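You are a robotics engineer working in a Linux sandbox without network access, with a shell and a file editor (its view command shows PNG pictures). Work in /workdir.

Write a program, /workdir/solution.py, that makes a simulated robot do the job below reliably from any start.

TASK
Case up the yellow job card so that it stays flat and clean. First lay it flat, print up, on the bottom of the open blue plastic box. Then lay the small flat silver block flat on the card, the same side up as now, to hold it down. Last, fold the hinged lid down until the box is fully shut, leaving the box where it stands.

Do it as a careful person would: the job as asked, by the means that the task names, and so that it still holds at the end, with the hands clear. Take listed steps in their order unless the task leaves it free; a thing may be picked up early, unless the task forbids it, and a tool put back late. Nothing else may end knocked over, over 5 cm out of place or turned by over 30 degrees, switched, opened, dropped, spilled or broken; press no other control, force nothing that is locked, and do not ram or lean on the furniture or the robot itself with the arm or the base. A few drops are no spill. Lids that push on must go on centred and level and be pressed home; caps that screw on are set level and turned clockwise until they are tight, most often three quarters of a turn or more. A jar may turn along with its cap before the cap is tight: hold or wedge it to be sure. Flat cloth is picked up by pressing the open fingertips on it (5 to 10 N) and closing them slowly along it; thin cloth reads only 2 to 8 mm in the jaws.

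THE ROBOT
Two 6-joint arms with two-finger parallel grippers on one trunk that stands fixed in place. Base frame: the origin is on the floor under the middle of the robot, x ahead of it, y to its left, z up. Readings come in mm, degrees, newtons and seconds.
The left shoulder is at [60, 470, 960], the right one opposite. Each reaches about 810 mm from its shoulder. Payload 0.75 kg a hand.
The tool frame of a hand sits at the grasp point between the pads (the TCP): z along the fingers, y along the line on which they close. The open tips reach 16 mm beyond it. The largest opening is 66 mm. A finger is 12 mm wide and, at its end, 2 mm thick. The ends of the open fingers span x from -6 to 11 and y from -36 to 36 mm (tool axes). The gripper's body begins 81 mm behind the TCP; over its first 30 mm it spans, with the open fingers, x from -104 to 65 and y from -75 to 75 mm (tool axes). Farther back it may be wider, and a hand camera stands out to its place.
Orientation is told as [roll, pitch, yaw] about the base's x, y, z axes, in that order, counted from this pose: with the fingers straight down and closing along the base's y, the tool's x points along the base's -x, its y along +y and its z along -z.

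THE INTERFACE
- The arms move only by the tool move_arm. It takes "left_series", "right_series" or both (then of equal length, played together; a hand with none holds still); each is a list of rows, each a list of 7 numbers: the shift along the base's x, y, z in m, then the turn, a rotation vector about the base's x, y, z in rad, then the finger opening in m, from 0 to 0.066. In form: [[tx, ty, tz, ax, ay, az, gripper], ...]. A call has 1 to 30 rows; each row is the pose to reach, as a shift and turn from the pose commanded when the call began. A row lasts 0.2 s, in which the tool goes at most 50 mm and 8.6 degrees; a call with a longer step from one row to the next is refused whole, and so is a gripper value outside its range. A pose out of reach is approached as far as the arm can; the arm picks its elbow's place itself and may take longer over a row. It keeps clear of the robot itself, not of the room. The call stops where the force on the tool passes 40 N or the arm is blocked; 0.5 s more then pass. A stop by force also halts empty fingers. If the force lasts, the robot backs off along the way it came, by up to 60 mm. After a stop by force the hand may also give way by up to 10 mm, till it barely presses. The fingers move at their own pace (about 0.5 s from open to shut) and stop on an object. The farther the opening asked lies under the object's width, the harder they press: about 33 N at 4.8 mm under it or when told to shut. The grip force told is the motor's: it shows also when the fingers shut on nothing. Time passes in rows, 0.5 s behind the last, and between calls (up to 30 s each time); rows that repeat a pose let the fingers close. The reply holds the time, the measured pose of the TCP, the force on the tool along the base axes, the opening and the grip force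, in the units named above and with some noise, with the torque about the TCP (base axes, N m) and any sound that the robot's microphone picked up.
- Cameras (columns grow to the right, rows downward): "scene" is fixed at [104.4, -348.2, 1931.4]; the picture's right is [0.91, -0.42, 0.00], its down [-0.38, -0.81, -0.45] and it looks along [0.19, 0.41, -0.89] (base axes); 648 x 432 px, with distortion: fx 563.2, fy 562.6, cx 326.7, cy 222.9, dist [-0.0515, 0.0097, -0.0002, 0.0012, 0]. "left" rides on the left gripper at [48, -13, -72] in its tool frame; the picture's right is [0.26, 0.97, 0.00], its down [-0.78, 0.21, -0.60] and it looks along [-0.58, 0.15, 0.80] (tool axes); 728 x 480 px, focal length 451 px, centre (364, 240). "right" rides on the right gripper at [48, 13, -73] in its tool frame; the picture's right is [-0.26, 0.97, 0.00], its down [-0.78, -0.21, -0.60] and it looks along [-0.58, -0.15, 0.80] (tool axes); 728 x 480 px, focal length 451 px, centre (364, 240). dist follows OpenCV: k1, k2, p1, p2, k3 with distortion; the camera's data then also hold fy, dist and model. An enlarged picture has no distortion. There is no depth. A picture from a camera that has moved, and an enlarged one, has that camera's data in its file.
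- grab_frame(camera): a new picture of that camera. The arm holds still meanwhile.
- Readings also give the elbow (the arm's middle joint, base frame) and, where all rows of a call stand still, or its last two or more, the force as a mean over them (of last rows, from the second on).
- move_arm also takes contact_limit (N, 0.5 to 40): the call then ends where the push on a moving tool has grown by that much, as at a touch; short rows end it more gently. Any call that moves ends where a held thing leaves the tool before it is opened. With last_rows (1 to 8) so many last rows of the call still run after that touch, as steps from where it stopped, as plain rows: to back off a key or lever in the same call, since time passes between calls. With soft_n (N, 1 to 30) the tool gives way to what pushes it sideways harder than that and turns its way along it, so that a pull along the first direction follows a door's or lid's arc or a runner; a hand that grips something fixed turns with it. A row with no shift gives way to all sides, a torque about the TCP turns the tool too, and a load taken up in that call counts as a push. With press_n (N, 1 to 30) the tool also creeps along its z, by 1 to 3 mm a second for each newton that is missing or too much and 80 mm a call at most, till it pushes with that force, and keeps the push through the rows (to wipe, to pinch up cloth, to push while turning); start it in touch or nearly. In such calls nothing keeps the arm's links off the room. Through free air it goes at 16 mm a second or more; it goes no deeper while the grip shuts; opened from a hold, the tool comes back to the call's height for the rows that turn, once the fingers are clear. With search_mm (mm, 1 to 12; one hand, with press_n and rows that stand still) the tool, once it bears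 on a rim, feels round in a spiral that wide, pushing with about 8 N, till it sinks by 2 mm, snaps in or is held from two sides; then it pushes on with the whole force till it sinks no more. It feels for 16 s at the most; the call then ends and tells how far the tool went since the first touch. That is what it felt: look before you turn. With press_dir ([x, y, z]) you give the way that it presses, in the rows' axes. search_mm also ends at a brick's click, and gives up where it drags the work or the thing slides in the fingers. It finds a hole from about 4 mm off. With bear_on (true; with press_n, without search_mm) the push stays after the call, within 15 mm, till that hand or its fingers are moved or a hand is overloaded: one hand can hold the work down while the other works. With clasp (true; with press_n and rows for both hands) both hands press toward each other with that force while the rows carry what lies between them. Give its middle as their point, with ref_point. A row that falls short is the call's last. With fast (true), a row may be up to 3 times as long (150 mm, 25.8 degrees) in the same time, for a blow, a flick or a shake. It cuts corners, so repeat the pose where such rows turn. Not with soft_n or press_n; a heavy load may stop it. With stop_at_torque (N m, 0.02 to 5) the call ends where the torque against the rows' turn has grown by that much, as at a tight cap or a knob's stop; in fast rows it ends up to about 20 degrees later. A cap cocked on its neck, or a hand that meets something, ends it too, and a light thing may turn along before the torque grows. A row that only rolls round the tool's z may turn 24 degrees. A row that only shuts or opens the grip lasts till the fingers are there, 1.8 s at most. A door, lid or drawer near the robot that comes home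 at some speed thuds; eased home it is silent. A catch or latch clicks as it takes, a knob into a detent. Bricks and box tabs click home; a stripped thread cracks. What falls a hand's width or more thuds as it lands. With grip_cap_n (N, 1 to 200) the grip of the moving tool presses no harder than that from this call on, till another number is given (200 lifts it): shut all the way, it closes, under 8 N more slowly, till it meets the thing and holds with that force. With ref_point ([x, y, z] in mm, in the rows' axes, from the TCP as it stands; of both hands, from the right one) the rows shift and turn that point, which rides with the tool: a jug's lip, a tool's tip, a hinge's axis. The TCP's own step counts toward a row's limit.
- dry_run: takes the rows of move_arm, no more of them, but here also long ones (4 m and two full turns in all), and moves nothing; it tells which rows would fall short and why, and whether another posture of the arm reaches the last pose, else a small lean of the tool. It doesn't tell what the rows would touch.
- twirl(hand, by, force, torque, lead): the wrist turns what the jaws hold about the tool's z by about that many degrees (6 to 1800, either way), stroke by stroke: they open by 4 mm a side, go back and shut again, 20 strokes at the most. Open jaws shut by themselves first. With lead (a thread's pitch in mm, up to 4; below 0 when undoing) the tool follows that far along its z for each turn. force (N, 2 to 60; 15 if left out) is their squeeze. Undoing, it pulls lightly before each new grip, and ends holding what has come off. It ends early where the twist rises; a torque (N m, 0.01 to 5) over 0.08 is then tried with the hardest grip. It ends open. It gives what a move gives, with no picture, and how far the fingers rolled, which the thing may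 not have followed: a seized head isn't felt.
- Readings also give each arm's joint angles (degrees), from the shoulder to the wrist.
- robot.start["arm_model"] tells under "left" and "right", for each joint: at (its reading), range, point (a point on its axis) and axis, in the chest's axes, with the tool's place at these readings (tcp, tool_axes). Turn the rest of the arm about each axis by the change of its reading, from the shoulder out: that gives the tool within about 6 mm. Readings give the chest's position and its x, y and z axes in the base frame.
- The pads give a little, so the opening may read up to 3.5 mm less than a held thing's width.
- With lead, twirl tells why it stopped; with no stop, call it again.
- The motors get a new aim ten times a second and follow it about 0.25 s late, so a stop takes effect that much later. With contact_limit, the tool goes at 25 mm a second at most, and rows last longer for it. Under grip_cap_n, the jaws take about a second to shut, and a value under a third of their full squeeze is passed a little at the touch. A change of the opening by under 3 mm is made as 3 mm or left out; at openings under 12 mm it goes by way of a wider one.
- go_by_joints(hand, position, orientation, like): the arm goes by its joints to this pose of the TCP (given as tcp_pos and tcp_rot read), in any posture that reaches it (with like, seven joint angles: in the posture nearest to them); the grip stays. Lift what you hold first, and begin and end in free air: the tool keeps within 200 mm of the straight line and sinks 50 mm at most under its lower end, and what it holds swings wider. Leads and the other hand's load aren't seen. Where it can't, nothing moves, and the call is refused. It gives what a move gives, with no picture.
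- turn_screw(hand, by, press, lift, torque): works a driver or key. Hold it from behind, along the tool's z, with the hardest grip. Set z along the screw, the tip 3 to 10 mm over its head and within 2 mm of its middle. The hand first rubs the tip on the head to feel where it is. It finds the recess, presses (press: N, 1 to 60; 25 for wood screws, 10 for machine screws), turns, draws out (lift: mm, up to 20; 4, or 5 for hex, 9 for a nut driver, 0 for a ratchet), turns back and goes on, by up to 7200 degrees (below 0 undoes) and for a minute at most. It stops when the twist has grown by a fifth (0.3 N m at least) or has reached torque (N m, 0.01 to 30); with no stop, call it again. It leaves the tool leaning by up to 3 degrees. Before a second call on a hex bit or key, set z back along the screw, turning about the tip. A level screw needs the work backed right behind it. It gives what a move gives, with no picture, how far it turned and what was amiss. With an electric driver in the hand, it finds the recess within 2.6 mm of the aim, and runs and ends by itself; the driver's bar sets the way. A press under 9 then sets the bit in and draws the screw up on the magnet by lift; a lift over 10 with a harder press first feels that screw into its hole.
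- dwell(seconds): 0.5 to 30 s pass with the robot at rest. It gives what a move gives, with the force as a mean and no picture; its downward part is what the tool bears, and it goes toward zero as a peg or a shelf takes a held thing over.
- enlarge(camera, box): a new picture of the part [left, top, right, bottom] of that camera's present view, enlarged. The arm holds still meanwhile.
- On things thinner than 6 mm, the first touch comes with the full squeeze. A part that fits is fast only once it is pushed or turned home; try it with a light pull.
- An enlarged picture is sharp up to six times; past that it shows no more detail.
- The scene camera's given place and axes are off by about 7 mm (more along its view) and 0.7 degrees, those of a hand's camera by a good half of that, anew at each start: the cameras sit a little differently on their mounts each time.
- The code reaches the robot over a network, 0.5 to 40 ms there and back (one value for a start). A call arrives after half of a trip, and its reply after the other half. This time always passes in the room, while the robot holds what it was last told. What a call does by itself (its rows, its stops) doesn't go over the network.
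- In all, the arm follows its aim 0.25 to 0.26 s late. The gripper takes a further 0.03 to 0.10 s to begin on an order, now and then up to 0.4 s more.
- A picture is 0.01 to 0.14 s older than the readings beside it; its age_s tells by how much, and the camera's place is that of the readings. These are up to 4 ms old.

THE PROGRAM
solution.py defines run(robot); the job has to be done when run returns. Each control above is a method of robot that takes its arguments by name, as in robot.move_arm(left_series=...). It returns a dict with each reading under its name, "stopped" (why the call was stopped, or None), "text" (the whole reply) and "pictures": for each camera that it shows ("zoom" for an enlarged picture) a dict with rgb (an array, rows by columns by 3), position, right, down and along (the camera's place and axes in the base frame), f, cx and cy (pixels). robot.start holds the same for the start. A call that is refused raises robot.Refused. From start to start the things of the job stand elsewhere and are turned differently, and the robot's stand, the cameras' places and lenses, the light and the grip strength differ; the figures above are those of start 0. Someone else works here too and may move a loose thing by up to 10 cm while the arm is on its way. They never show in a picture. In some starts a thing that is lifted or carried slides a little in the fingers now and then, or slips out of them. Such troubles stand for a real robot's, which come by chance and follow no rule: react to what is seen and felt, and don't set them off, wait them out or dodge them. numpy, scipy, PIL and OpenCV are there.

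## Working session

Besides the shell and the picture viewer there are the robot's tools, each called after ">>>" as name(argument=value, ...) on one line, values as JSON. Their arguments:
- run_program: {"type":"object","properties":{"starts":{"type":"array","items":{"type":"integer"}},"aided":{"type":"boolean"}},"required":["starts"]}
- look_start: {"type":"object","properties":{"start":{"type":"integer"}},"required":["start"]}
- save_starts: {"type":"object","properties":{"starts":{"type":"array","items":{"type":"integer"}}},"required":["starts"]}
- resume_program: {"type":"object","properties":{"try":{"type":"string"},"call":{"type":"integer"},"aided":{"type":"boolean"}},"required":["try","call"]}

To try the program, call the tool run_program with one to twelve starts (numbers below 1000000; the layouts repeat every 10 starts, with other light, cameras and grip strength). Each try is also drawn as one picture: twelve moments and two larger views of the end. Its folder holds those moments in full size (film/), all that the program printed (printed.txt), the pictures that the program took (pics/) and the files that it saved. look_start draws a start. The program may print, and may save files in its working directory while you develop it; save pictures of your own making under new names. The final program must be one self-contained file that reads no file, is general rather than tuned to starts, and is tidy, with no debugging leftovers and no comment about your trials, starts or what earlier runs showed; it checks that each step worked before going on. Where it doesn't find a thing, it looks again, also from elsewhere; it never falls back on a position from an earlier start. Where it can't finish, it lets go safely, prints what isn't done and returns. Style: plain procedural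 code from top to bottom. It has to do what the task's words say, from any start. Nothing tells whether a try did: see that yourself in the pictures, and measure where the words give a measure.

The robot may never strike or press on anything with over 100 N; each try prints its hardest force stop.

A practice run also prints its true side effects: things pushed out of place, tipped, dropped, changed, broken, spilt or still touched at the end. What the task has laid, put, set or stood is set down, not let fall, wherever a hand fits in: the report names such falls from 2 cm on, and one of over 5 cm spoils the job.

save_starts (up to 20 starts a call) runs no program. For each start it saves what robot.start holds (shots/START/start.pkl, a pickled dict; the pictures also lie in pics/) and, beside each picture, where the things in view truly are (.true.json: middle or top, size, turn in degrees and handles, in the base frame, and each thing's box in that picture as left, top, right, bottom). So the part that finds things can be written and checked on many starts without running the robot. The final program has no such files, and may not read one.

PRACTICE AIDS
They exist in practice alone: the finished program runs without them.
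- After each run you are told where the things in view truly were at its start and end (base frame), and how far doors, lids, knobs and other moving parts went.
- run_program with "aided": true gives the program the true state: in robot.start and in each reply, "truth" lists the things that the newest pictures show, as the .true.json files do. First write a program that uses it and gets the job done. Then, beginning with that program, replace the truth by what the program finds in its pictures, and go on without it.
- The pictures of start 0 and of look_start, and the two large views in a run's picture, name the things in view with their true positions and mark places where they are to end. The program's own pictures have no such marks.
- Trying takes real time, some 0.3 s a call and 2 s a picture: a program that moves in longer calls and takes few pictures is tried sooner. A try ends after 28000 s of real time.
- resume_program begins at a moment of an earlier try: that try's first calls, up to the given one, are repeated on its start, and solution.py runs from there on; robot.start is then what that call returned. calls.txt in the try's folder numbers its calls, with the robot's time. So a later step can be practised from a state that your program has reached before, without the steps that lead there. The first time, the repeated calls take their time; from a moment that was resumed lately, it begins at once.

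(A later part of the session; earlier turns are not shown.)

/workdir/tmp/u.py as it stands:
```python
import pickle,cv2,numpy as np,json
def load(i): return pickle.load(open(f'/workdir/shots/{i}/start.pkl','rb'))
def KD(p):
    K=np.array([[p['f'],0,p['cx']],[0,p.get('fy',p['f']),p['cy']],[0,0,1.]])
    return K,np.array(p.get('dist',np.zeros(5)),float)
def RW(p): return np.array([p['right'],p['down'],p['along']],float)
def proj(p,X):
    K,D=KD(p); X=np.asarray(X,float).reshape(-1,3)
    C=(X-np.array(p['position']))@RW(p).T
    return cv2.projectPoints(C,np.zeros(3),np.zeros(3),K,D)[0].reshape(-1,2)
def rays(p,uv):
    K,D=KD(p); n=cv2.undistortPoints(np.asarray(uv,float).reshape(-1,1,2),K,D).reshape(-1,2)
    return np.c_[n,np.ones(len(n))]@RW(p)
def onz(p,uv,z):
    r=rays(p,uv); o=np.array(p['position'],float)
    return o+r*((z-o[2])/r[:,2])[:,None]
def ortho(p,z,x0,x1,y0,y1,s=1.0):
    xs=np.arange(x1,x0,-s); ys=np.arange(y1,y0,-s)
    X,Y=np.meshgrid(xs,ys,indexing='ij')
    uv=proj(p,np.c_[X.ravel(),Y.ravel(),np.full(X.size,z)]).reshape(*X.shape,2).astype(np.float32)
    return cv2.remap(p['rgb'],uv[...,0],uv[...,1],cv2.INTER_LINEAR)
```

View /workdir/tmp/o.png

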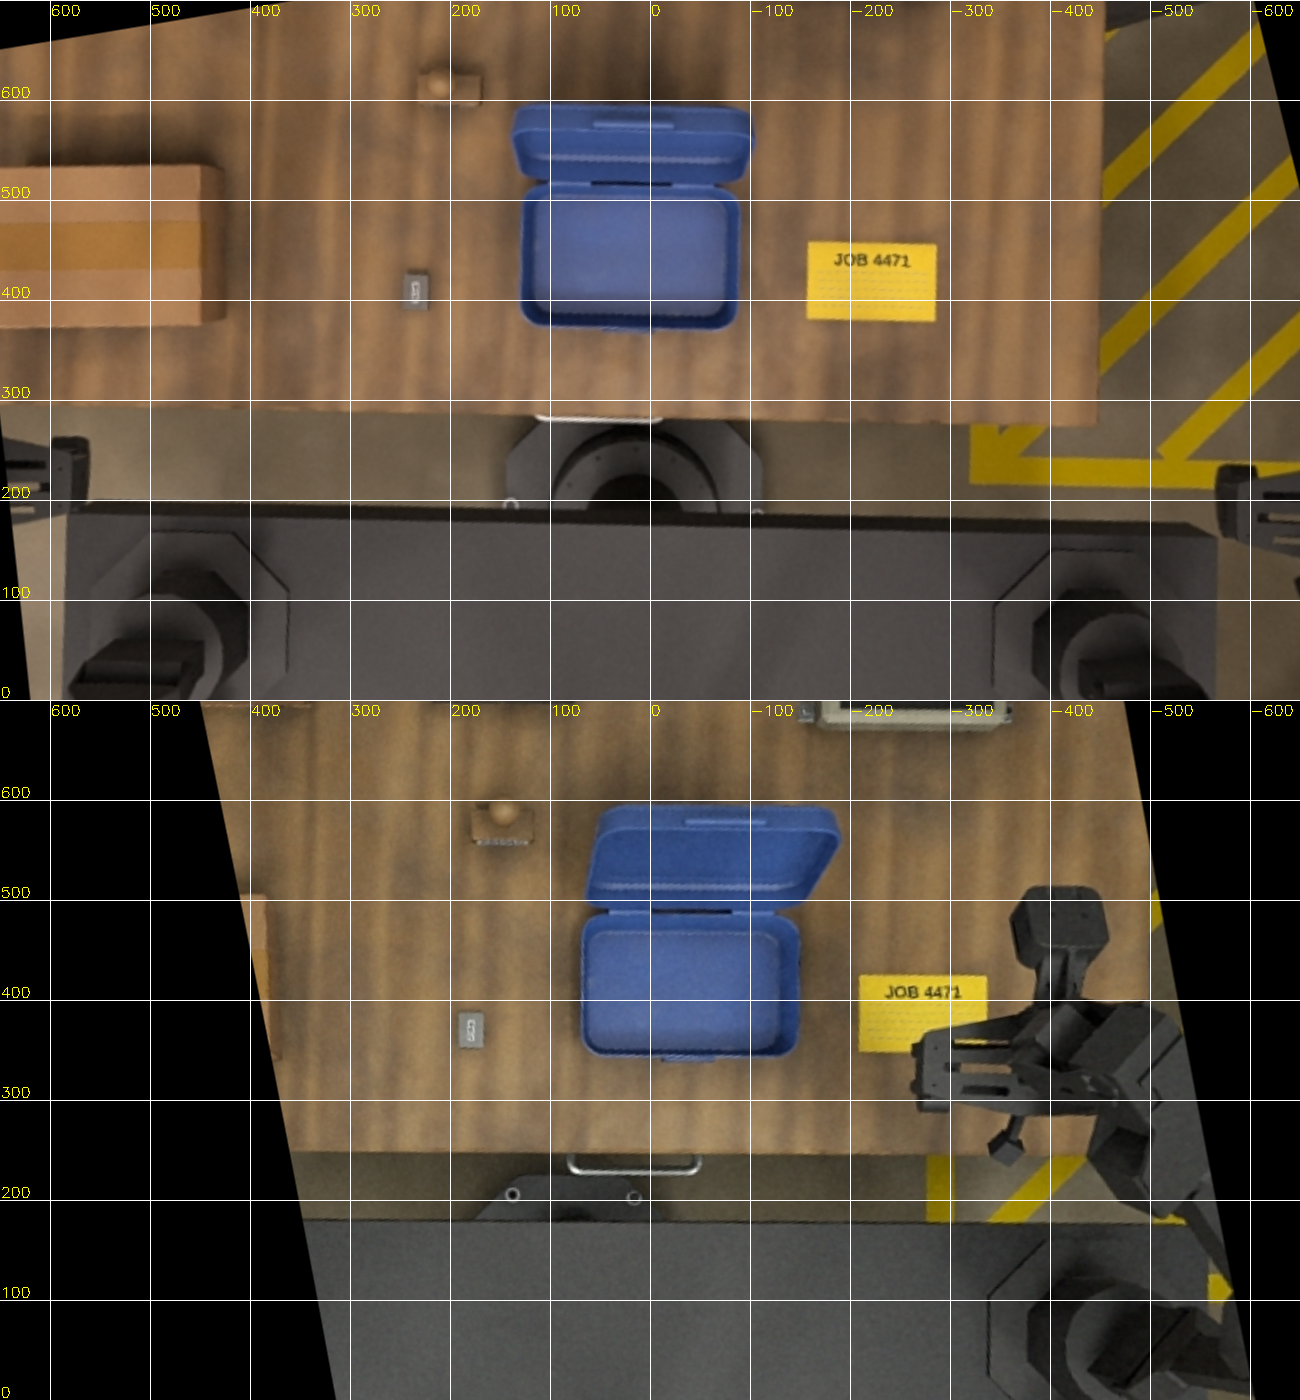

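```bash
cd /workdir; cat > tmp/kin.py <<'EOF'
import numpy as np
from scipy.spatial.transform import Rotation as Rot
from scipy.optimize import least_squares
R0=np.diag([-1.,1,-1])
def fk(m,q,chest=(0,0,960)):
    R=np.eye(3);t=np.zeros(3);pts=[]
    for i in range(7):
        a=np.array(m['axis'][i]);p=np.array(m['point'][i])
        pts.append(R@p+t+chest)
        if not a.any(): continue
        r=Rot.from_rotvec(a/np.linalg.norm(a)*np.radians(q[i]-m['at'][i])).as_matrix()
        t=t+R@(p-r@p);R=R@r
    return R@np.array(m['tcp'])+t+chest, R@np.array(m['tool_axes']).T, np.array(pts)
def ik(m,p,R,n=30,seed=0):
    rg=np.random.default_rng(seed);lo,hi=np.array(m['range']).T;idx=[0,1,3,4,5,6];sols=[]
    def full(x):
        q=np.zeros(7);q[idx]=x;return q
    def res(x):
        a,b,_=fk(m,full(x));return np.r_[a-p,200*Rot.from_matrix(b@R.T).as_rotvec()]
    for k in range(n):
        s=least_squares(res,rg.uniform(lo[idx],hi[idx]),bounds=(lo[idx],hi[idx]),max_nfev=60)
        if s.cost<1 and not any(np.abs(s.x-o[idx]).max()<3 for o in sols): sols.append(full(s.x))
    return sols
def rpy(r,p,y): return Rot.from_euler('xyz',[r,p,y],degrees=True).as_matrix()@R0
EOF
python3 -c "
import sys; sys.path.insert(0,'tmp')
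from u import *; from kin import *
np.set_printoptions(precision=0,suppress=True)
m=load(0)['arm_model']['right']
for flip in (0,180):
  F=Rot.from_euler('z',flip,degrees=True).as_matrix()
  for name,p,R in [('edge a',(390,-420,901),rpy(90,0,0)),('edge b',(390,-520,901),rpy(90,0,0)),('edge c',(440,-470,901),rpy(90,0,0)),('edge b15',(390,-520,901),rpy(75,0,0)),('edge b yaw',(390,-520,901),rpy(90,0,-25)),('box a',(410,30,960),rpy(65,0,0)),('box b',(410,-70,960),rpy(65,0,0)),('box a2',(410,10,915),rpy(30,0,0)),('box b2',(460,-40,915),rpy(30,0,0))]:
    print(flip,name,ik(m,np.array(p),R@F,14))
"
```

```text
0 edge a [array([-24.,  36.,   0., 117.,  68., 101., -65.])]
0 edge b [array([-37.,  41.,   0., 104.,  58., 110., -61.])]
0 edge c [array([-28.,  43.,   0., 100.,  67., 106., -56.])]
0 edge b15 [array([-36.,  33.,   0., 106.,  52., 100., -58.])]
0 edge b yaw [array([-43.,  34.,   0., 122.,  73.,  97., -67.]), array([ -43.,   34.,    0.,  122., -107.,  -97.,  113.])]
0 box a [array([ 42.,  32.,   0.,  86.,  82.,  43., -15.]), array([ 42.,  32.,   0.,  86., -98., -43., 165.])]
0 box b [array([ 32.,  22.,   0., 103.,  85.,  51., -26.]), array([ 32.,  22.,   0., 103., -95., -51., 154.])]
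0 box a2 [array([47., 37.,  0., 68., 25., 55., 37.])]
0 box b2 [array([40., 37.,  0., 67., 27., 58., 29.])]
180 edge a [array([-24.,  36.,   0., 117.,  68., 101., 115.]), array([ -24.,   36.,    0.,  117., -112., -101.,  -65.])]
180 edge b [array([-37.,  41.,   0., 104.,  58., 110., 119.])]
180 edge c [array([-28.,  43.,   0., 100.,  67., 106., 124.])]
180 edge b15 [array([-36.,  33.,   0., 106.,  52., 100., 122.]), array([ -36.,   33.,    0.,  106., -128., -100.,  -58.])]
180 edge b yaw [array([-43.,  34.,   0., 122.,  73.,  97., 113.]), array([ -43.,   34.,    0.,  122., -107.,  -97.,  -67.])]
180 box a [array([ 42.,  32.,   0.,  86.,  82.,  42., 165.]), array([ 42.,  32.,   0.,  86., -98., -42., -15.])]
180 box b [array([ 32.,  22.,   0., 103.,  85.,  50., 154.]), array([ 32.,  22.,   0., 103., -95., -50., -26.])]
180 box a2 [array([  47.,   37.,    0.,   68.,   24.,   55., -143.]), array([  47.,   37.,    0.,   68., -155.,  -55.,   37.])]
180 box b2 [array([  40.,   37.,    0.,   68.,   27.,   58., -151.]), array([  40.,   37.,    0.,   68., -153.,  -58.,   29.])]
```

```bash
cd /workdir; cat > solution.py <<'EOF'
import numpy as np, cv2, pickle
from scipy.spatial.transform import Rotation as Rot
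R0=np.diag([-1.,1,-1])
def rpy(r,p,y): return Rot.from_euler('xyz',[r,p,y],degrees=True).as_matrix()@R0
S={}
def pose(h):
    r=S['r']; return np.array(r[h+'_tcp_pos']), rpy(*r[h+'_tcp_rot'])
def go(robot,h,p,R,g,**kw):
    p0,Ra=pose(h)
    d=np.array(p)-p0; w=Rot.from_matrix(R@Ra.T).as_rotvec()
    n=int(max(np.linalg.norm(d)/40,np.degrees(np.linalg.norm(w))/7))+1
    rows=[list(d*k/n/1000)+list(w*k/n)+[g] for k in range(1,n+1)]
    S['r']=robot.move_arm(**{h+'_series':rows},**kw)
    print(S['r']['text']); print(S['r'].keys(), S['r']['pictures'].keys())
def zoom(robot,X,s):
    p=robot.start['pictures']['scene']
    c=np.array([p['right'],p['down'],p['along']])@(np.array(X)-p['position'])
    u=p['cx']+p['f']*c[0]/c[2]; v=p['cy']+p['f']*c[1]/c[2]
    r=robot.enlarge(camera='scene',box=[int(u-s*1.5),int(v-s),int(u+s*1.5),int(v+s)])
    print(r['text'],{k:(v if k!='rgb' else v.shape) for k,v in r['pictures']['zoom'].items()})
def run(robot):
    S['r']=robot.start
    zoom(robot,(460,20,950),80)
    go(robot,'right',(440,-220,1080),rpy(0,0,0),0.066)
    robot.grab_frame(camera='right')
    go(robot,'right',(440,-120,1100),rpy(70,0,0),0.066)
    robot.grab_frame(camera='right')
    zoom(robot,(440,-200,1120),90)
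    go(robot,'right',(440,-120,1100),rpy(70,0,0)@Rot.from_euler('z',-90,degrees=True).as_matrix(),0.066)
    zoom(robot,(440,-200,1120),90)
    robot.grab_frame(camera='right')
    go(robot,'right',(440,-120,1100),rpy(70,0,0)@Rot.from_euler('z',-90,degrees=True).as_matrix(),0.0)
    zoom(robot,(440,-160,1100),45)
    robot.grab_frame(camera='right')
    go(robot,'right',(440,-450,1150),rpy(0,0,0),0.066)
    robot.grab_frame(camera='right')
    go(robot,'right',(440,-550,1150),rpy(-30,0,0),0.066)
    robot.grab_frame(camera='right')
EOF
```

```text
(no output)
```

>>> run_program(starts=[5], aided=true)

```text
start 5: the program ran to its end; ended at 15 s after 16 calls; force stops 0; side effects: none; picture: runs/002_start5/film.png
truly, at the start (base frame, mm): job card middle [440.0, -220.0, 901.0], turned -90.0 degrees; lunch box top [460.0, 20.0, 904.0], turned -90.0 degrees; gauge block middle [420.0, 230.0, 904.0], turned 0.0 degrees; lunch box lid middle [572.0, 20.0, 1010.0], turned to 105.0 degrees (shut 0.0, open 105.0); parts carton middle [460.0, 520.0, 935.0], turned -88.0 degrees; parts carton middle [460.0, 780.0, 935.0], turned -90.0 degrees
truly, at the end (base frame, mm): job card middle [440.0, -220.0, 901.0], turned -90.0 degrees; lunch box top [460.0, 20.0, 904.0], turned -90.0 degrees; gauge block middle [420.0, 230.0, 904.0], turned 0.0 degrees; lunch box lid middle [572.0, 20.0, 1010.0], turned to 105.0 degrees (shut 0.0, open 105.0); parts carton middle [460.0, 520.0, 935.0], turned -88.0 degrees; parts carton middle [460.0, 780.0, 935.0], turned -90.0 degrees; job clock mode dial middle [784.0, -337.0, 945.0], turned to -0.0 degrees (shut 0.0, open 70.0)
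truly, parts that move: lunch box lid turns from 0 (shut) to 105 (open) degrees: 105 at the start, 105 to 105 on the way, 105 at the end; job clock mode dial turns from 0 (shut) to 70 (open) degrees: -0 at the start, -0 to -0 on the way, -0 at the end; stamps drawer slides from 0 (shut) to 368 (open) mm: 0 at the start, 0 to 0 on the way, 0 at the end
array([-0.1148, -0.0206, -0.9932]), 'f': 2680.5, 'cx': 832.3, 'cy': 107.1, 'age_s': 0.126, 'rgb': (436, 648, 3)}
time: 13.5
left_tcp_pos: [300.4, 470.5, 1158.0]
left_tcp_rot: [-0.1, 0.3, 0.0]
left_wrist_force: [-1.1, 0.9, -1.8]
left_torque: [-0.05, -0.32, -0.05]
left_grip_width: 65.9
left_finger_force: 0.1
left_joint angles: [-0.1, -19.3, 0.0, 90.9, 0.1, 108.8, -0.1]
left_elbow: [16.9, 469.8, 1262.8]
right_tcp_pos: [437.1, -447.6, 1154.5]
right_tcp_rot: [-0.5, -0.3, 1.3]
right_wrist_force: [-15.9, -0.7, -13.5]
right_torque: [0.14, -0.36, 0.06]
right_grip_width: 65.7
right_finger_force: 0.2
right_joint angles: [3.7, 6.9, 0.0, 62.9, -0.5, 109.9, 2.1]
right_elbow: [154.9, -464.1, 1251.0]
right joints allow a turn about the tool's z of: [170.0, -170.0]
chest position: [-0.1, -0.1, 959.9]
chest axes: [[1.0, 0.0, 0.0], [0.0, 1.0, 0.0], [0.0, 0.0, 1.0]]
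dict_keys(['stopped', 'text', 'time', 'left_tcp_pos', 'left_tcp_rot', 'left_wrist_force', 'left_torque', 'left_grip_width', 'left_finger_force', 'left_joint angles', 'left_elbow', 'right_tcp_pos', 'right_tcp_rot', 'right_wrist_force', 'right_torque', 'right_grip_width', 'right_finger_force', 'right_joint angles', 'right_elbow', "right joints allow a turn about the tool's z of", 'chest position', 'chest axes', 'truth', 'pictures']) dict_keys([])
time: 15.1
left_tcp_pos: [300.4, 470.5, 1158.0]
left_tcp_rot: [-0.1, 0.3, 0.0]
left_wrist_force: [-1.6, 1.7, -2.0]
left_torque: [-0.1, -0.3, -0.07]
left_grip_width: 65.9
left_finger_force: 0.0
left_joint angles: [-0.1, -19.3, 0.0, 90.9, 0.1, 108.8, -0.1]
left_elbow: [16.9, 469.8, 1262.8]
right_tcp_pos: [444.8, -548.5, 1145.5]
right_tcp_rot: [-29.4, 1.0, -0.1]
right_wrist_force: [14.6, 2.2, 9.0]
right_torque: [0.18, 0.35, -0.18]
right_grip_width: 65.7
right_finger_force: 0.1
right_joint angles: [2.9, 7.2, 0.0, 69.4, -30.3, 104.0, -4.6]
right_elbow: [156.9, -465.0, 1250.1]
right joints allow a turn about the tool's z of: [180.0, -170.0]
chest position: [-0.1, -0.1, 959.9]
chest axes: [[1.0, 0.0, 0.0], [0.0, 1.0, 0.0], [0.0, 0.0, 1.0]]
dict_keys(['stopped', 'text', 'time', 'left_tcp_pos', 'left_tcp_rot', 'left_wrist_force', 'left_torque', 'left_grip_width', 'left_finger_force', 'left_joint angles', 'left_elbow', 'right_tcp_pos', 'right_tcp_rot', 'right_wrist_force', 'right_torque', 'right_grip_width', 'right_finger_force', 'right_joint angles', 'right_elbow', "right joints allow a turn about the tool's z of", 'chest position', 'chest axes', 'truth', 'pictures']) dict_keys([])
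```

```bash
cd /workdir/runs/002_start5; ls . pics; cat calls.txt | cut -c1-200; grep -E "^right_(tcp|wrist|joint|grip)|^time" printed.txt | paste - - - - - - | cut -c1-250 | head -30; cat pics/*right.true.json | head -c 1500
cat > /workdir/tmp/mont.py <<'EOF'
import sys,cv2,numpy as np
out=sys.argv[1]; nc=int(sys.argv[2]); W=int(sys.argv[3]); fs=sys.argv[4:]
H=W*2//3
ims=[]
for f in fs:
    i=cv2.imread(f); s=min(W/i.shape[1],H/i.shape[0]); i=cv2.resize(i,None,fx=s,fy=s,interpolation=cv2.INTER_AREA)
    c=np.zeros((H,W,3),np.uint8); c[:i.shape[0],:i.shape[1]]=i[:H,:W]
    cv2.putText(c,'/'.join(f.split('/')[-3:]).replace('pics/','').replace('.png',''),(3,14),0,.45,(255,255,255),1); ims.append(c)
while len(ims)%nc: ims.append(ims[0]*0)
cv2.imwrite(out,np.vstack([np.hstack(ims[k:k+nc]) for k in range(0,len(ims),nc)]))
EOF
python3 /workdir/tmp/mont.py /workdir/tmp/a.png 2 648 pics/*zoom.png;python3 /workdir/tmp/mont.py /workdir/tmp/b.png 2 600 pics/0*[1-9]_right.png pics/010_right.png
```

```text
.:
calls.txt
film
film.png
pics
printed.txt
solution.py

pics:
000_left.json
000_left.png
000_right.json
000_right.png
000_scene.json
000_scene.png
001_zoom.json
001_zoom.png
003_right.json
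003_right.png
006_right.json
006_right.png
007_zoom.json
007_zoom.png
009_zoom.json
009_zoom.png
010_right.json
010_right.png
012_zoom.json
012_zoom.png
013_right.json
013_right.png
016_right.json
016_right.png
018_right.json
018_right.png
1 0.1 s enlarge
2 2.2 s move_arm
3 2.3 s grab_frame
4 5.0 s move_arm
5 5.1 s grab_frame
6 5.1 s enlarge
7 8.3 s move_arm
8 8.3 s enlarge
9 8.4 s grab_frame
10 9.6 s move_arm
11 9.7 s enlarge
12 9.7 s grab_frame
13 13.5 s move_arm
14 13.5 s grab_frame
15 15.1 s move_arm
16 15.1 s grab_frame
time: 2.2	right_tcp_pos: [437.0, -222.2, 1078.1]	right_tcp_rot: [-0.3, 0.3, 0.0]	right_wrist_force: [-16.3, -11.4, -12.1]	right_grip_width: 65.9	right_joint angles: [33.4, 19.8, 0.0, 59.4, -0.1, 101.2, 33.3]
time: 5.0	right_tcp_pos: [443.2, -117.3, 1096.0]	right_tcp_rot: [69.0, 0.5, -0.7]	right_wrist_force: [6.8, 2.7, 4.5]	right_grip_width: 65.9	right_joint angles: [23.5, 12.9, 0.0, 90.9, 73.2, 63.0, -4.8]
time: 8.3	right_tcp_pos: [438.6, -120.4, 1099.9]	right_tcp_rot: [2.8, -69.9, 88.7]	right_wrist_force: [-12.5, -3.6, -2.8]	right_grip_width: 65.9	right_joint angles: [22.9, 13.0, 0.0, 90.6, 73.7, 65.8, -95.2]
time: 9.6	right_tcp_pos: [442.7, -120.7, 1099.1]	right_tcp_rot: [-0.5, -69.8, 90.9]	right_wrist_force: [3.3, 0.1, 1.1]	right_grip_width: 0.0	right_joint angles: [22.9, 13.0, 0.0, 90.7, 73.9, 64.5, -96.1]
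time: 13.5	right_tcp_pos: [437.1, -447.6, 1154.5]	right_tcp_rot: [-0.5, -0.3, 1.3]	right_wrist_force: [-15.9, -0.7, -13.5]	right_grip_width: 65.7	right_joint angles: [3.7, 6.9, 0.0, 62.9, -0.5, 109.9, 2.1]
time: 15.1	right_tcp_pos: [444.8, -548.5, 1145.5]	right_tcp_rot: [-29.4, 1.0, -0.1]	right_wrist_force: [14.6, 2.2, 9.0]	right_grip_width: 65.7	right_joint angles: [2.9, 7.2, 0.0, 69.4, -30.3, 104.0, -4.6]cat: 'pics/*right.true.json': No such file or directory
```

View /workdir/tmp/a.png

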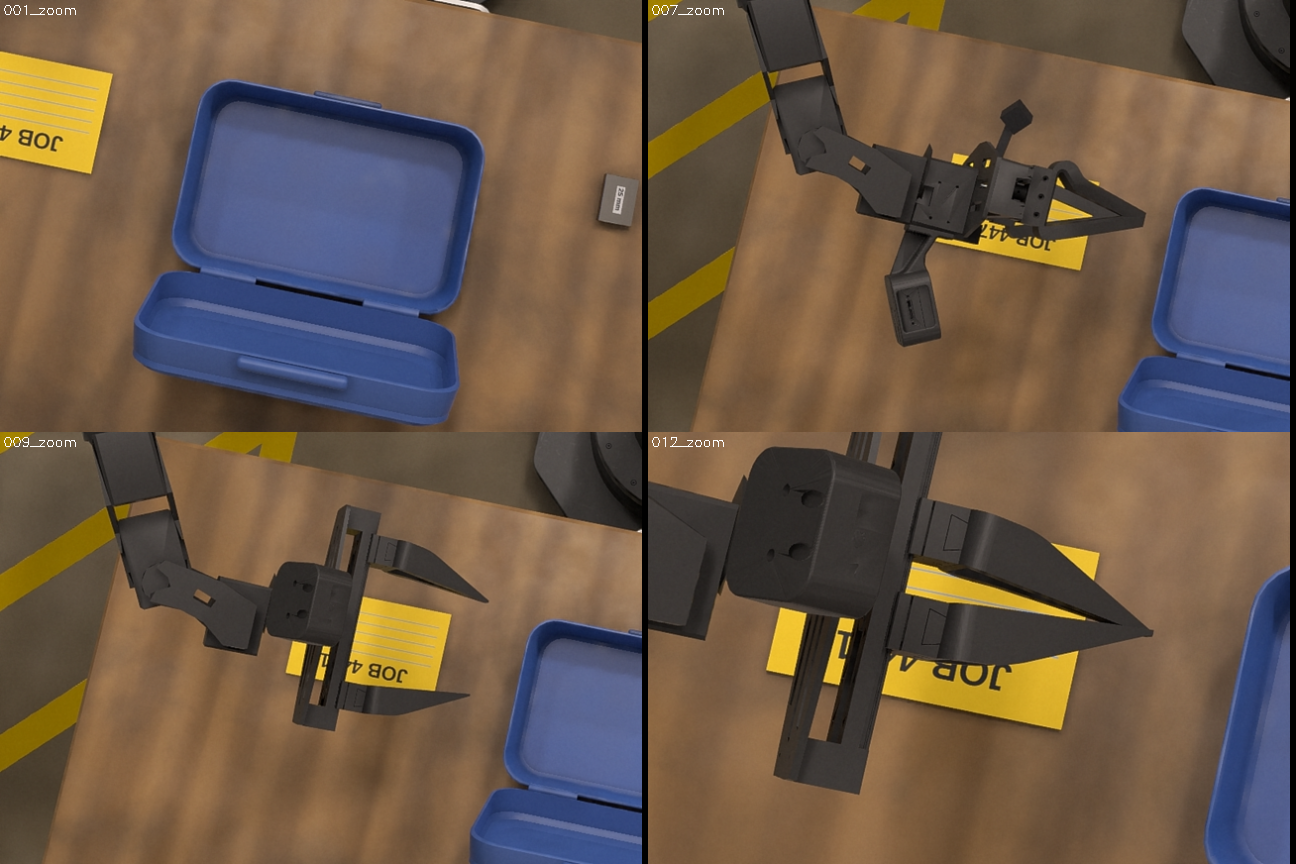

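```bash
cd /workdir/runs/002_start5; python3 /workdir/tmp/mont.py /workdir/tmp/b.png 2 600 pics/003_right.png pics/006_right.png pics/010_right.png pics/013_right.png pics/016_right.png pics/018_right.png; cat pics/003_right.json pics/009_zoom.json pics/012_zoom.json; grep -v -E "^(left_|right_|chest|time|dict_keys)" printed.txt | cut -c1-300
```

```text
{"position": [390.2, -209.2, 1149.8], "right": [0.2568, 0.9664, -0.0081], "down": [0.7781, -0.2018, 0.5949], "along": [0.5733, -0.159, -0.8038], "f": 451.1, "cx": 364.0, "cy": 240.0, "age_s": 0.112}{"position": [478.1, 23.5, 2025.9], "right": [-0.177, 0.9842, 0.0], "down": [0.9775, 0.1758, -0.1166], "along": [-0.1148, -0.0206, -0.9932], "f": 1331.6, "cx": 642.5, "cy": 176.8, "age_s": 0.106}{"position": [478.1, 23.5, 2025.9], "right": [-0.177, 0.9842, 0.0], "down": [0.9775, 0.1758, -0.1166], "along": [-0.1148, -0.0206, -0.9932], "f": 2680.5, "cx": 832.3, "cy": 107.1, "age_s": 0.126}2.69 times; it has an f, cx and cy of its own {'position': array([ 478.1,   23.5, 2025.9]), 'right': array([-0.177 ,  0.9842,  0.    ]), 'down': array([ 0.9775,  0.1758, -0.1166]), 'along': array([-0.1148, -0.0206, -0.9932]), 'f': 1512.9, 'cx': 326.1, 'cy': 66.1, 'age_s': 0.105, 'rgb': (436, 648, 3)
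right joints allow a turn about the tool's z of: [140.0, -200.0]
right joints allow a turn about the tool's z of: [180.0, -170.0]
2.36 times; it has an f, cx and cy of its own {'position': array([ 478.1,   23.5, 2025.9]), 'right': array([-0.177 ,  0.9842,  0.    ]), 'down': array([ 0.9775,  0.1758, -0.1166]), 'along': array([-0.1148, -0.0206, -0.9932]), 'f': 1331.6, 'cx': 642.5, 'cy': 176.8, 'age_s': 0.109, 'rgb': (436, 648, 3
right joints allow a turn about the tool's z of: [270.0, -80.0]
2.36 times; it has an f, cx and cy of its own {'position': array([ 478.1,   23.5, 2025.9]), 'right': array([-0.177 ,  0.9842,  0.    ]), 'down': array([ 0.9775,  0.1758, -0.1166]), 'along': array([-0.1148, -0.0206, -0.9932]), 'f': 1331.6, 'cx': 642.5, 'cy': 176.8, 'age_s': 0.106, 'rgb': (436, 648, 3
right joints allow a turn about the tool's z of: [270.0, -80.0]
4.76 times; it has an f, cx and cy of its own {'position': array([ 478.1,   23.5, 2025.9]), 'right': array([-0.177 ,  0.9842,  0.    ]), 'down': array([ 0.9775,  0.1758, -0.1166]), 'along': array([-0.1148, -0.0206, -0.9932]), 'f': 2680.5, 'cx': 832.3, 'cy': 107.1, 'age_s': 0.126, 'rgb': (436, 648, 3
right joints allow a turn about the tool's z of: [170.0, -170.0]
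right joints allow a turn about the tool's z of: [180.0, -170.0]
```

View /workdir/tmp/b.png

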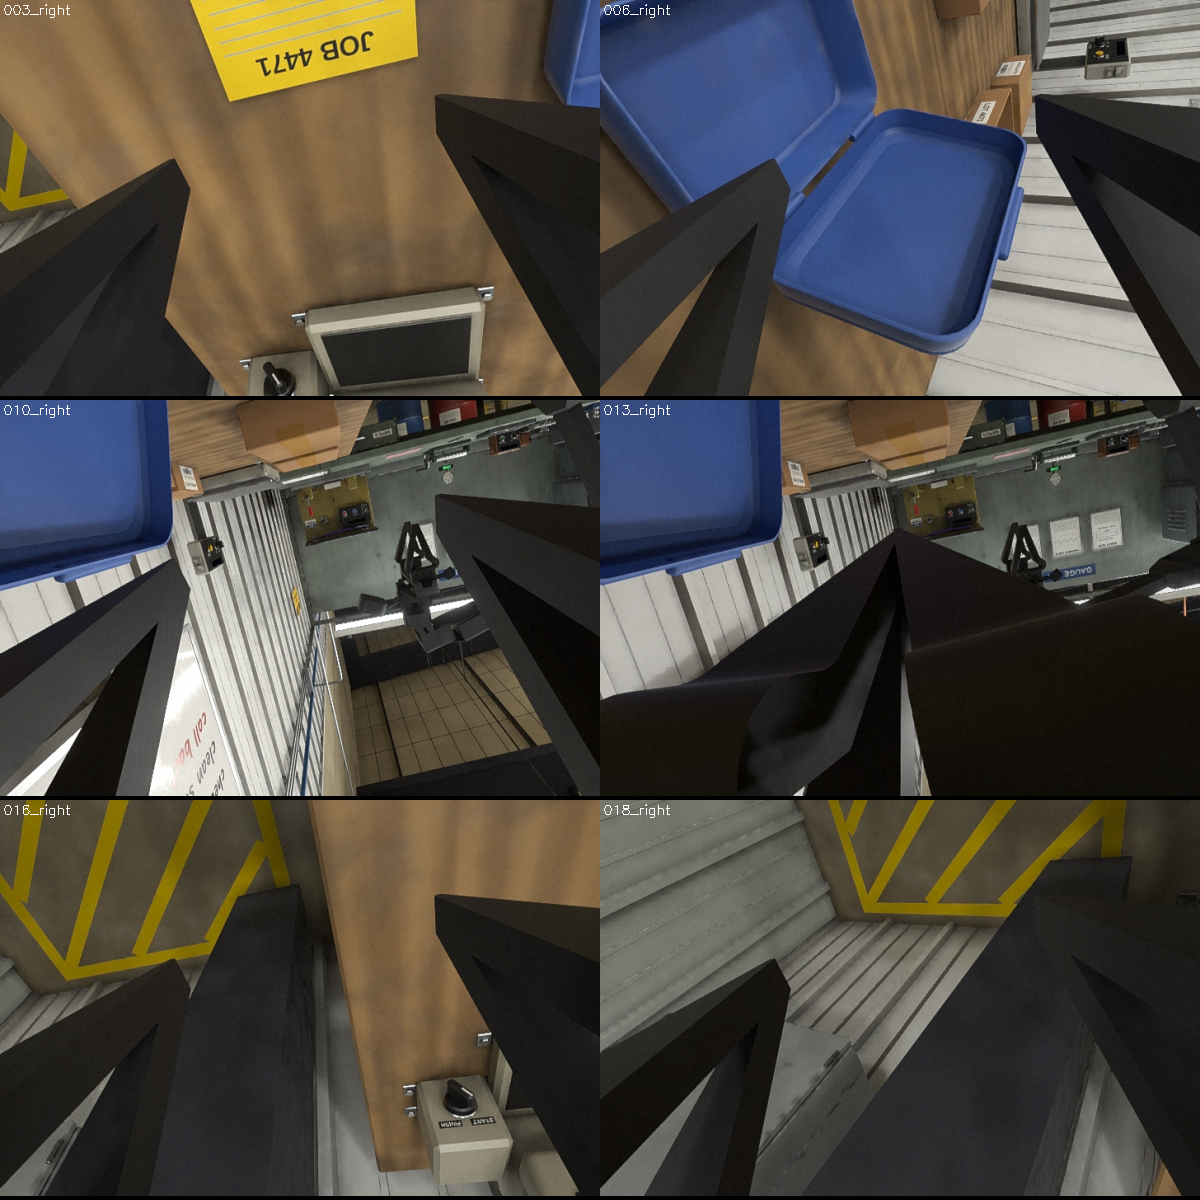

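```bash
cd /workdir; python3 -c "
import sys; sys.path.insert(0,'tmp')
from u import *; from kin import *
np.set_printoptions(precision=3,suppress=True,linewidth=200)
rows=[]
for h in ('right','left'):
  ims=[]
  for i in range(8):
    d=load(i);p=d['pictures'][h]
    R=rpy(*d[h+'_tcp_rot']);t=np.array(d[h+'_tcp_pos'])
    if i<4: print(h,i,p['rgb'].shape,p['f'],p['cx'],p['cy'],p.get('dist'),R.T@(p['position']-t),(RW(p)@R).ravel())
    im=p['rgb'].copy()
    im=(255*(im/255.)**0.6).astype(np.uint8)
    for y in (-33,33):
      for x in (-6,6,11):
        u=proj(p,t+R@np.array([x,y,16]))[0]; cv2.circle(im,(int(u[0]),int(u[1])),2,(255,0,0),-1)
    ims.append(np.hstack([im[80:280,160:290],im[80:280,470:600]]))
  rows+= [np.hstack(ims[:4]),np.hstack(ims[4:])]
cv2.imwrite('tmp/a.png',np.vstack(rows)[:,:,::-1])
"
```

```text
right 0 (480, 728, 3) 451.1 364.0 240.0 None [ 47.244  12.087 -71.615] [-0.255  0.967  0.001 -0.776 -0.204 -0.596 -0.576 -0.153  0.803]
right 1 (480, 728, 3) 451.1 364.0 240.0 None [ 47.471  12.162 -71.767] [-0.255  0.967 -0.001 -0.775 -0.205 -0.597 -0.578 -0.152  0.802]
right 2 (480, 728, 3) 451.1 364.0 240.0 None [ 47.579  12.117 -71.418] [-0.256  0.967 -0.001 -0.776 -0.206 -0.597 -0.577 -0.152  0.802]
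right 3 (480, 728, 3) 451.1 364.0 240.0 None [ 47.996  12.281 -70.977] [-0.255  0.967  0.001 -0.776 -0.204 -0.597 -0.577 -0.153  0.802]
left 0 (480, 728, 3) 451.1 364.0 240.0 None [ 48.291 -12.87  -73.656] [ 0.257  0.966  0.002 -0.775  0.207 -0.597 -0.577  0.152  0.802]
left 1 (480, 728, 3) 451.1 364.0 240.0 None [ 48.413 -12.831 -73.502] [ 0.256  0.967 -0.001 -0.775  0.204 -0.598 -0.577  0.154  0.802]
left 2 (480, 728, 3) 451.1 364.0 240.0 None [ 48.237 -12.888 -73.488] [ 0.256  0.967 -0.001 -0.776  0.206 -0.596 -0.576  0.153  0.803]
left 3 (480, 728, 3) 451.1 364.0 240.0 None [ 48.144 -13.072 -73.606] [ 0.256  0.967  0.001 -0.776  0.206 -0.596 -0.577  0.152  0.803]
```

View /workdir/tmp/a.png

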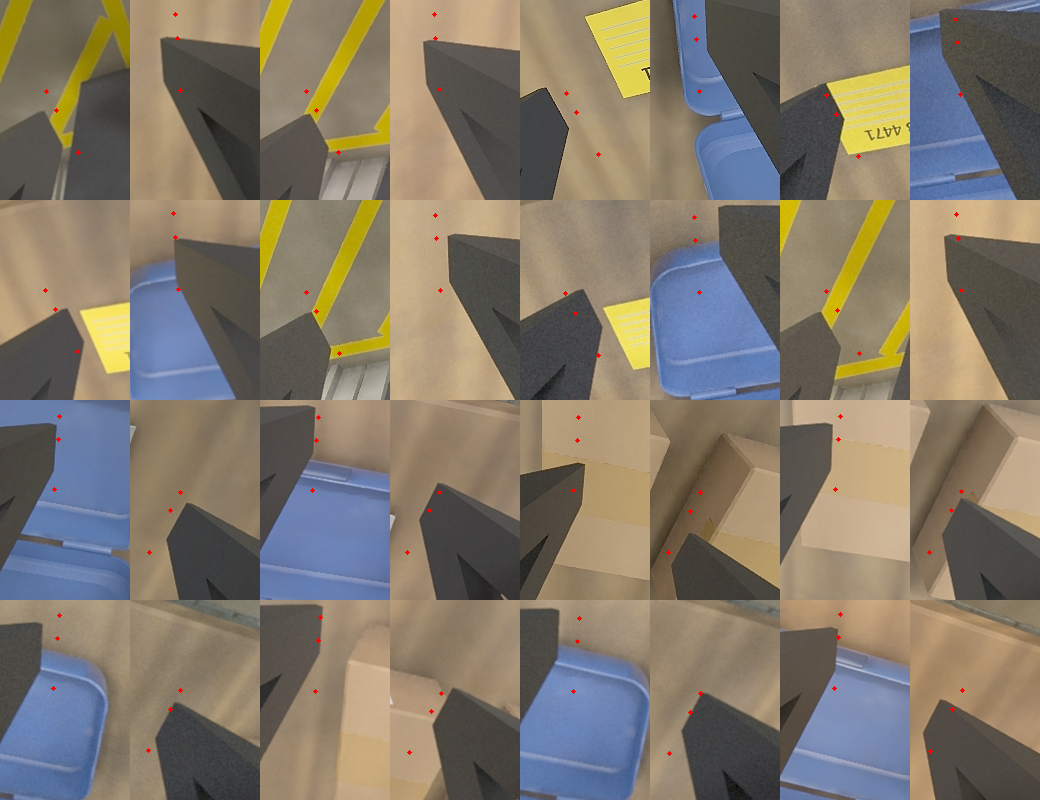

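```bash
cd /workdir; cat > tmp/fing.py <<'EOF'
import sys; sys.path.insert(0,'tmp')
from u import *; from kin import *
np.set_printoptions(precision=2,suppress=True,linewidth=200)
def verts(m,w,s):
    a1,a2,t,x1,x2,yi,yo=m
    v=np.array([[a1,0,16],[a2,0,16],[a1,t,16],[a2,t,16],[x1,yi,-30],[x2,yi,-30],[x1,yo,-30],[x2,yo,-30]],float)
    v[:,1]=s*(v[:,1]+w/2); return v
def sd(poly,pts):
    idx=cv2.convexHull(poly.astype(np.float32),returnPoints=False).ravel(); h=poly[idx]
    e=np.roll(h,-1,0)-h; n=np.c_[e[:,1],-e[:,0]]/np.linalg.norm(e,axis=1)[:,None]
    return (pts@n.T-(h*n).sum(1)).max(1)
def pr(V,c,A):
    C=(V-c)@A.T; return C[:,:2]/C[:,2:]*451.1+[364,240]
data=[]
for h in ('right','left'):
  for i in range(20):
    d=load(i);p=d['pictures'][h]
    R=rpy(*d[h+'_tcp_rot']);t=np.array(d[h+'_tcp_pos'])
    c=R.T@(p['position']-t);A=RW(p)@R
    im=cv2.GaussianBlur(p['rgb'].astype(np.float32),(0,0),1.0)
    chroma=im.max(2)-im.min(2)
    m=((chroma<22)&(im.max(2)<90)).astype(np.uint8)
    m=cv2.morphologyEx(m,cv2.MORPH_OPEN,np.ones((3,3)))
    cs=np.vstack([k[:,0] for k in cv2.findContours(m,cv2.RETR_LIST,cv2.CHAIN_APPROX_NONE)[0] if len(k)>200]).astype(float)
    tips=pr(np.array([[0,33,16],[0,-33,16.]]),c,A)
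    near=np.linalg.norm(cs[:,None]-tips,axis=2).min(1)<150
    data.append((h,i,c,A,cs[near][::3],d[h+'_grip_width'],p['rgb']))
M=np.array([-5,5,1.5,-22,22,3,20.])
def res(M,dc,D):
    h,i,c,A,cs,w,_=D
    return np.minimum(*[sd(pr(verts(M,w,s),c+dc,A),cs) for s in (1,-1)])
dcs=np.zeros((len(data),3))
for it in range(4):
    for k,D in enumerate(data):
        for fs in (8,2): dcs[k]=least_squares(lambda x:res(M,x,D),dcs[k],loss='cauchy',f_scale=fs).x
    good=[k for k,D in enumerate(data) if (np.abs(res(M,dcs[k],D))<(6 if it<1 else 2)).mean()>.7]
    def allres(x): return np.concatenate([res(x[:7],x[7:].reshape(-1,3)[j],data[k]) for j,k in enumerate(good)]+[x[7:]/4*.3])
    x=least_squares(allres,np.r_[M,dcs[good].ravel()],loss='cauchy',f_scale=1.5,max_nfev=15).x
    M=x[:7];dcs[good]=x[7:].reshape(-1,3);print(M,len(good))
for k in good: print(data[k][:2],dcs[k],np.median(np.abs(res(M,dcs[k],data[k]))).round(2))
print(dcs[good].mean(0),dcs[good].std(0))
ims=[]
for k in (good[0],good[1],good[-1],good[-2]):
    h,i,c,A,cs,w,im=data[k]; im=(255*(im/255.)**.6).astype(np.uint8)
    for s in (1,-1): cv2.polylines(im,[cv2.convexHull(pr(verts(M,w,s),c+dcs[k],A).astype(np.int32))],True,(255,0,0),1)
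    ims.append(cv2.resize(im,(600,400)))
cv2.imwrite('tmp/a.png',np.vstack([np.hstack(ims[:2]),np.hstack(ims[2:])])[:,:,::-1])
EOF
time python3 tmp/fing.py
```

```text
[ -5.    5.    1.5 -22.   22.    3.   20. ] 0
[ -5.    5.    1.5 -22.   22.    3.   20. ] 0
[ -5.    5.    1.5 -22.   22.    3.   20. ] 0
[ -5.    5.    1.5 -22.   22.    3.   20. ] 0
[nan nan nan] [nan nan nan]/workdir/tmp/fing.py:41: RuntimeWarning: Mean of empty slice.
  print(dcs[good].mean(0),dcs[good].std(0))
numpy/_core/_methods.py:136: RuntimeWarning: invalid value encountered in divide
  ret = um.true_divide(
numpy/_core/_methods.py:222: RuntimeWarning: Degrees of freedom <= 0 for slice
  ret = _var(a, axis=axis, dtype=dtype, out=out, ddof=ddof,
numpy/_core/_methods.py:180: RuntimeWarning: invalid value encountered in divide
  arrmean = um.true_divide(arrmean, div, out=arrmean,
numpy/_core/_methods.py:211: RuntimeWarning: invalid value encountered in divide
  ret = um.true_divide(
Traceback (most recent call last):
  File "/workdir/tmp/fing.py", line 43, in <module>
    for k in (good[0],good[1],good[-1],good[-2]):
              ~~~~^^^
IndexError: list index out of range

real	0m6.899s
user	0m6.600s
sys	0m0.216s
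```

View /workdir/tmp/a.png

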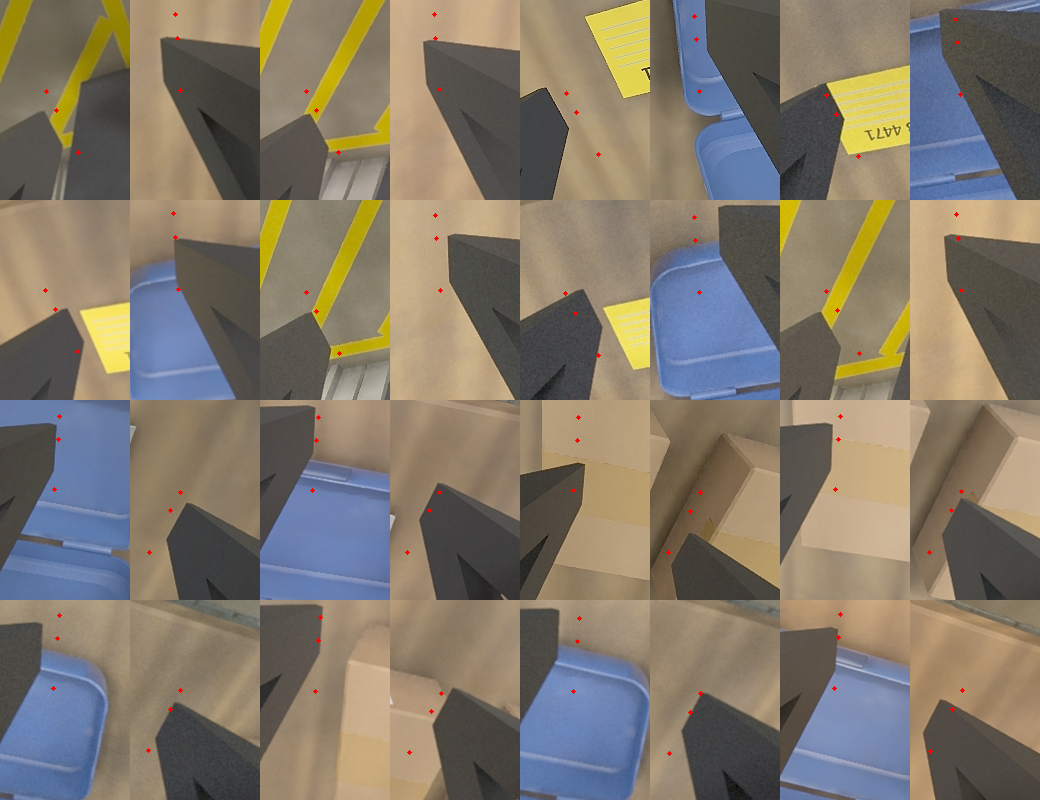

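```bash
cd /workdir; sed -n '1,/^M=np.array/p' tmp/fing.py > tmp/fing2.py; cat >> tmp/fing2.py <<'EOF'
ims=[]
for k in (3,4,20,21):
    h,i,c,A,cs,w,im=data[k]; print(im[300,100],im[400,650],im[220,600],im[100,400]); im=(255*(im/255.)**.6).astype(np.uint8)
    for s in (1,-1): cv2.polylines(im,[cv2.convexHull(pr(verts(M,w,s),c,A).astype(np.int32))],True,(255,0,0),1)
    for u in cs: cv2.circle(im,(int(u[0]),int(u[1])),1,(0,255,0),-1)
    ims.append(cv2.resize(im,(500,330)))
cv2.imwrite('tmp/a.png',np.vstack([np.hstack(ims[:2]),np.hstack(ims[2:])])[:,:,::-1])
EOF
python3 tmp/fing2.py
```

```text
[29 29 32] [20 18 17] [21 23 24] [88 75 60]
[34 32 32] [28 26 23] [35 32 27] [110  85  60]
[29 29 28] [95 74 48] [72 61 46] [121  95  62]
[34 29 29] [36 35 36] [28 26 25] [111  88  66]
```

View /workdir/tmp/a.png

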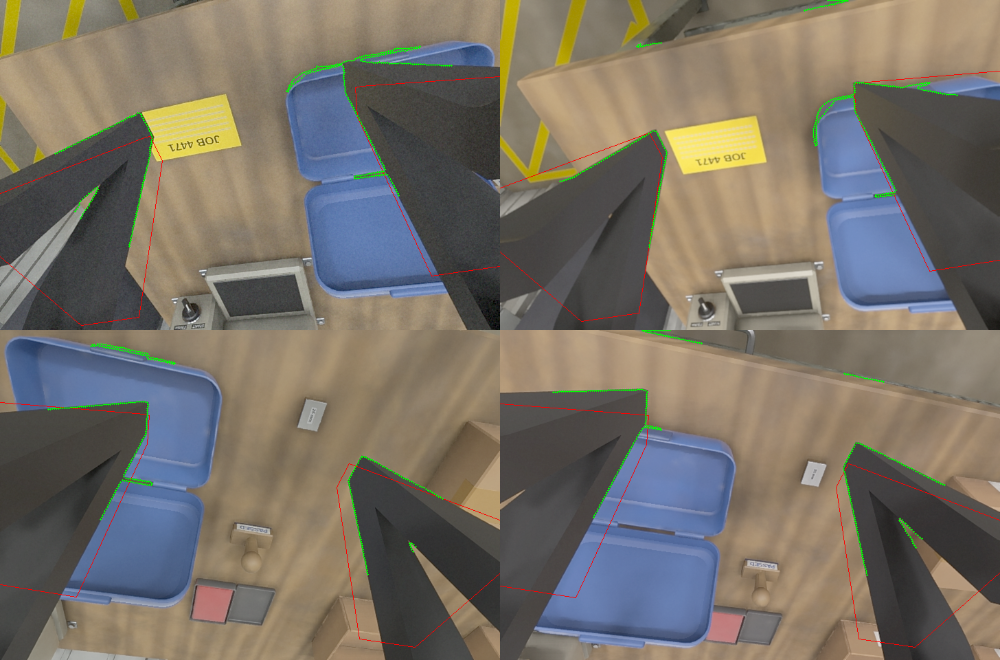

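```bash
cd /workdir; sed -i 's/<(6 if it<1 else 2)).mean()>.7/<(12,5,2.5,2)[it]).mean()>.6/; s/^for k in good: print.*$//; s/M=np.array(\[-5,5,1.5,-22,22,3,20.\])/M=np.array([-4,7,1.5,-20,20,2,18.])/' tmp/fing.py; time python3 tmp/fing.py
```

```text
[ -1.24   8.19   1.46 -16.96  17.13   3.93  22.42] 26
[ -1.24   8.23   1.46 -16.82  16.83   3.86  23.29] 23
[ -1.41   8.08   1.41 -16.89  16.73   3.82  23.14] 22
[ -1.41   8.08   1.41 -16.89  16.73   3.82  23.14] 22
[0.05 0.17 1.08] [3.79 2.33 4.16]
real	0m12.976s
user	0m16.272s
sys	0m0.179s
```

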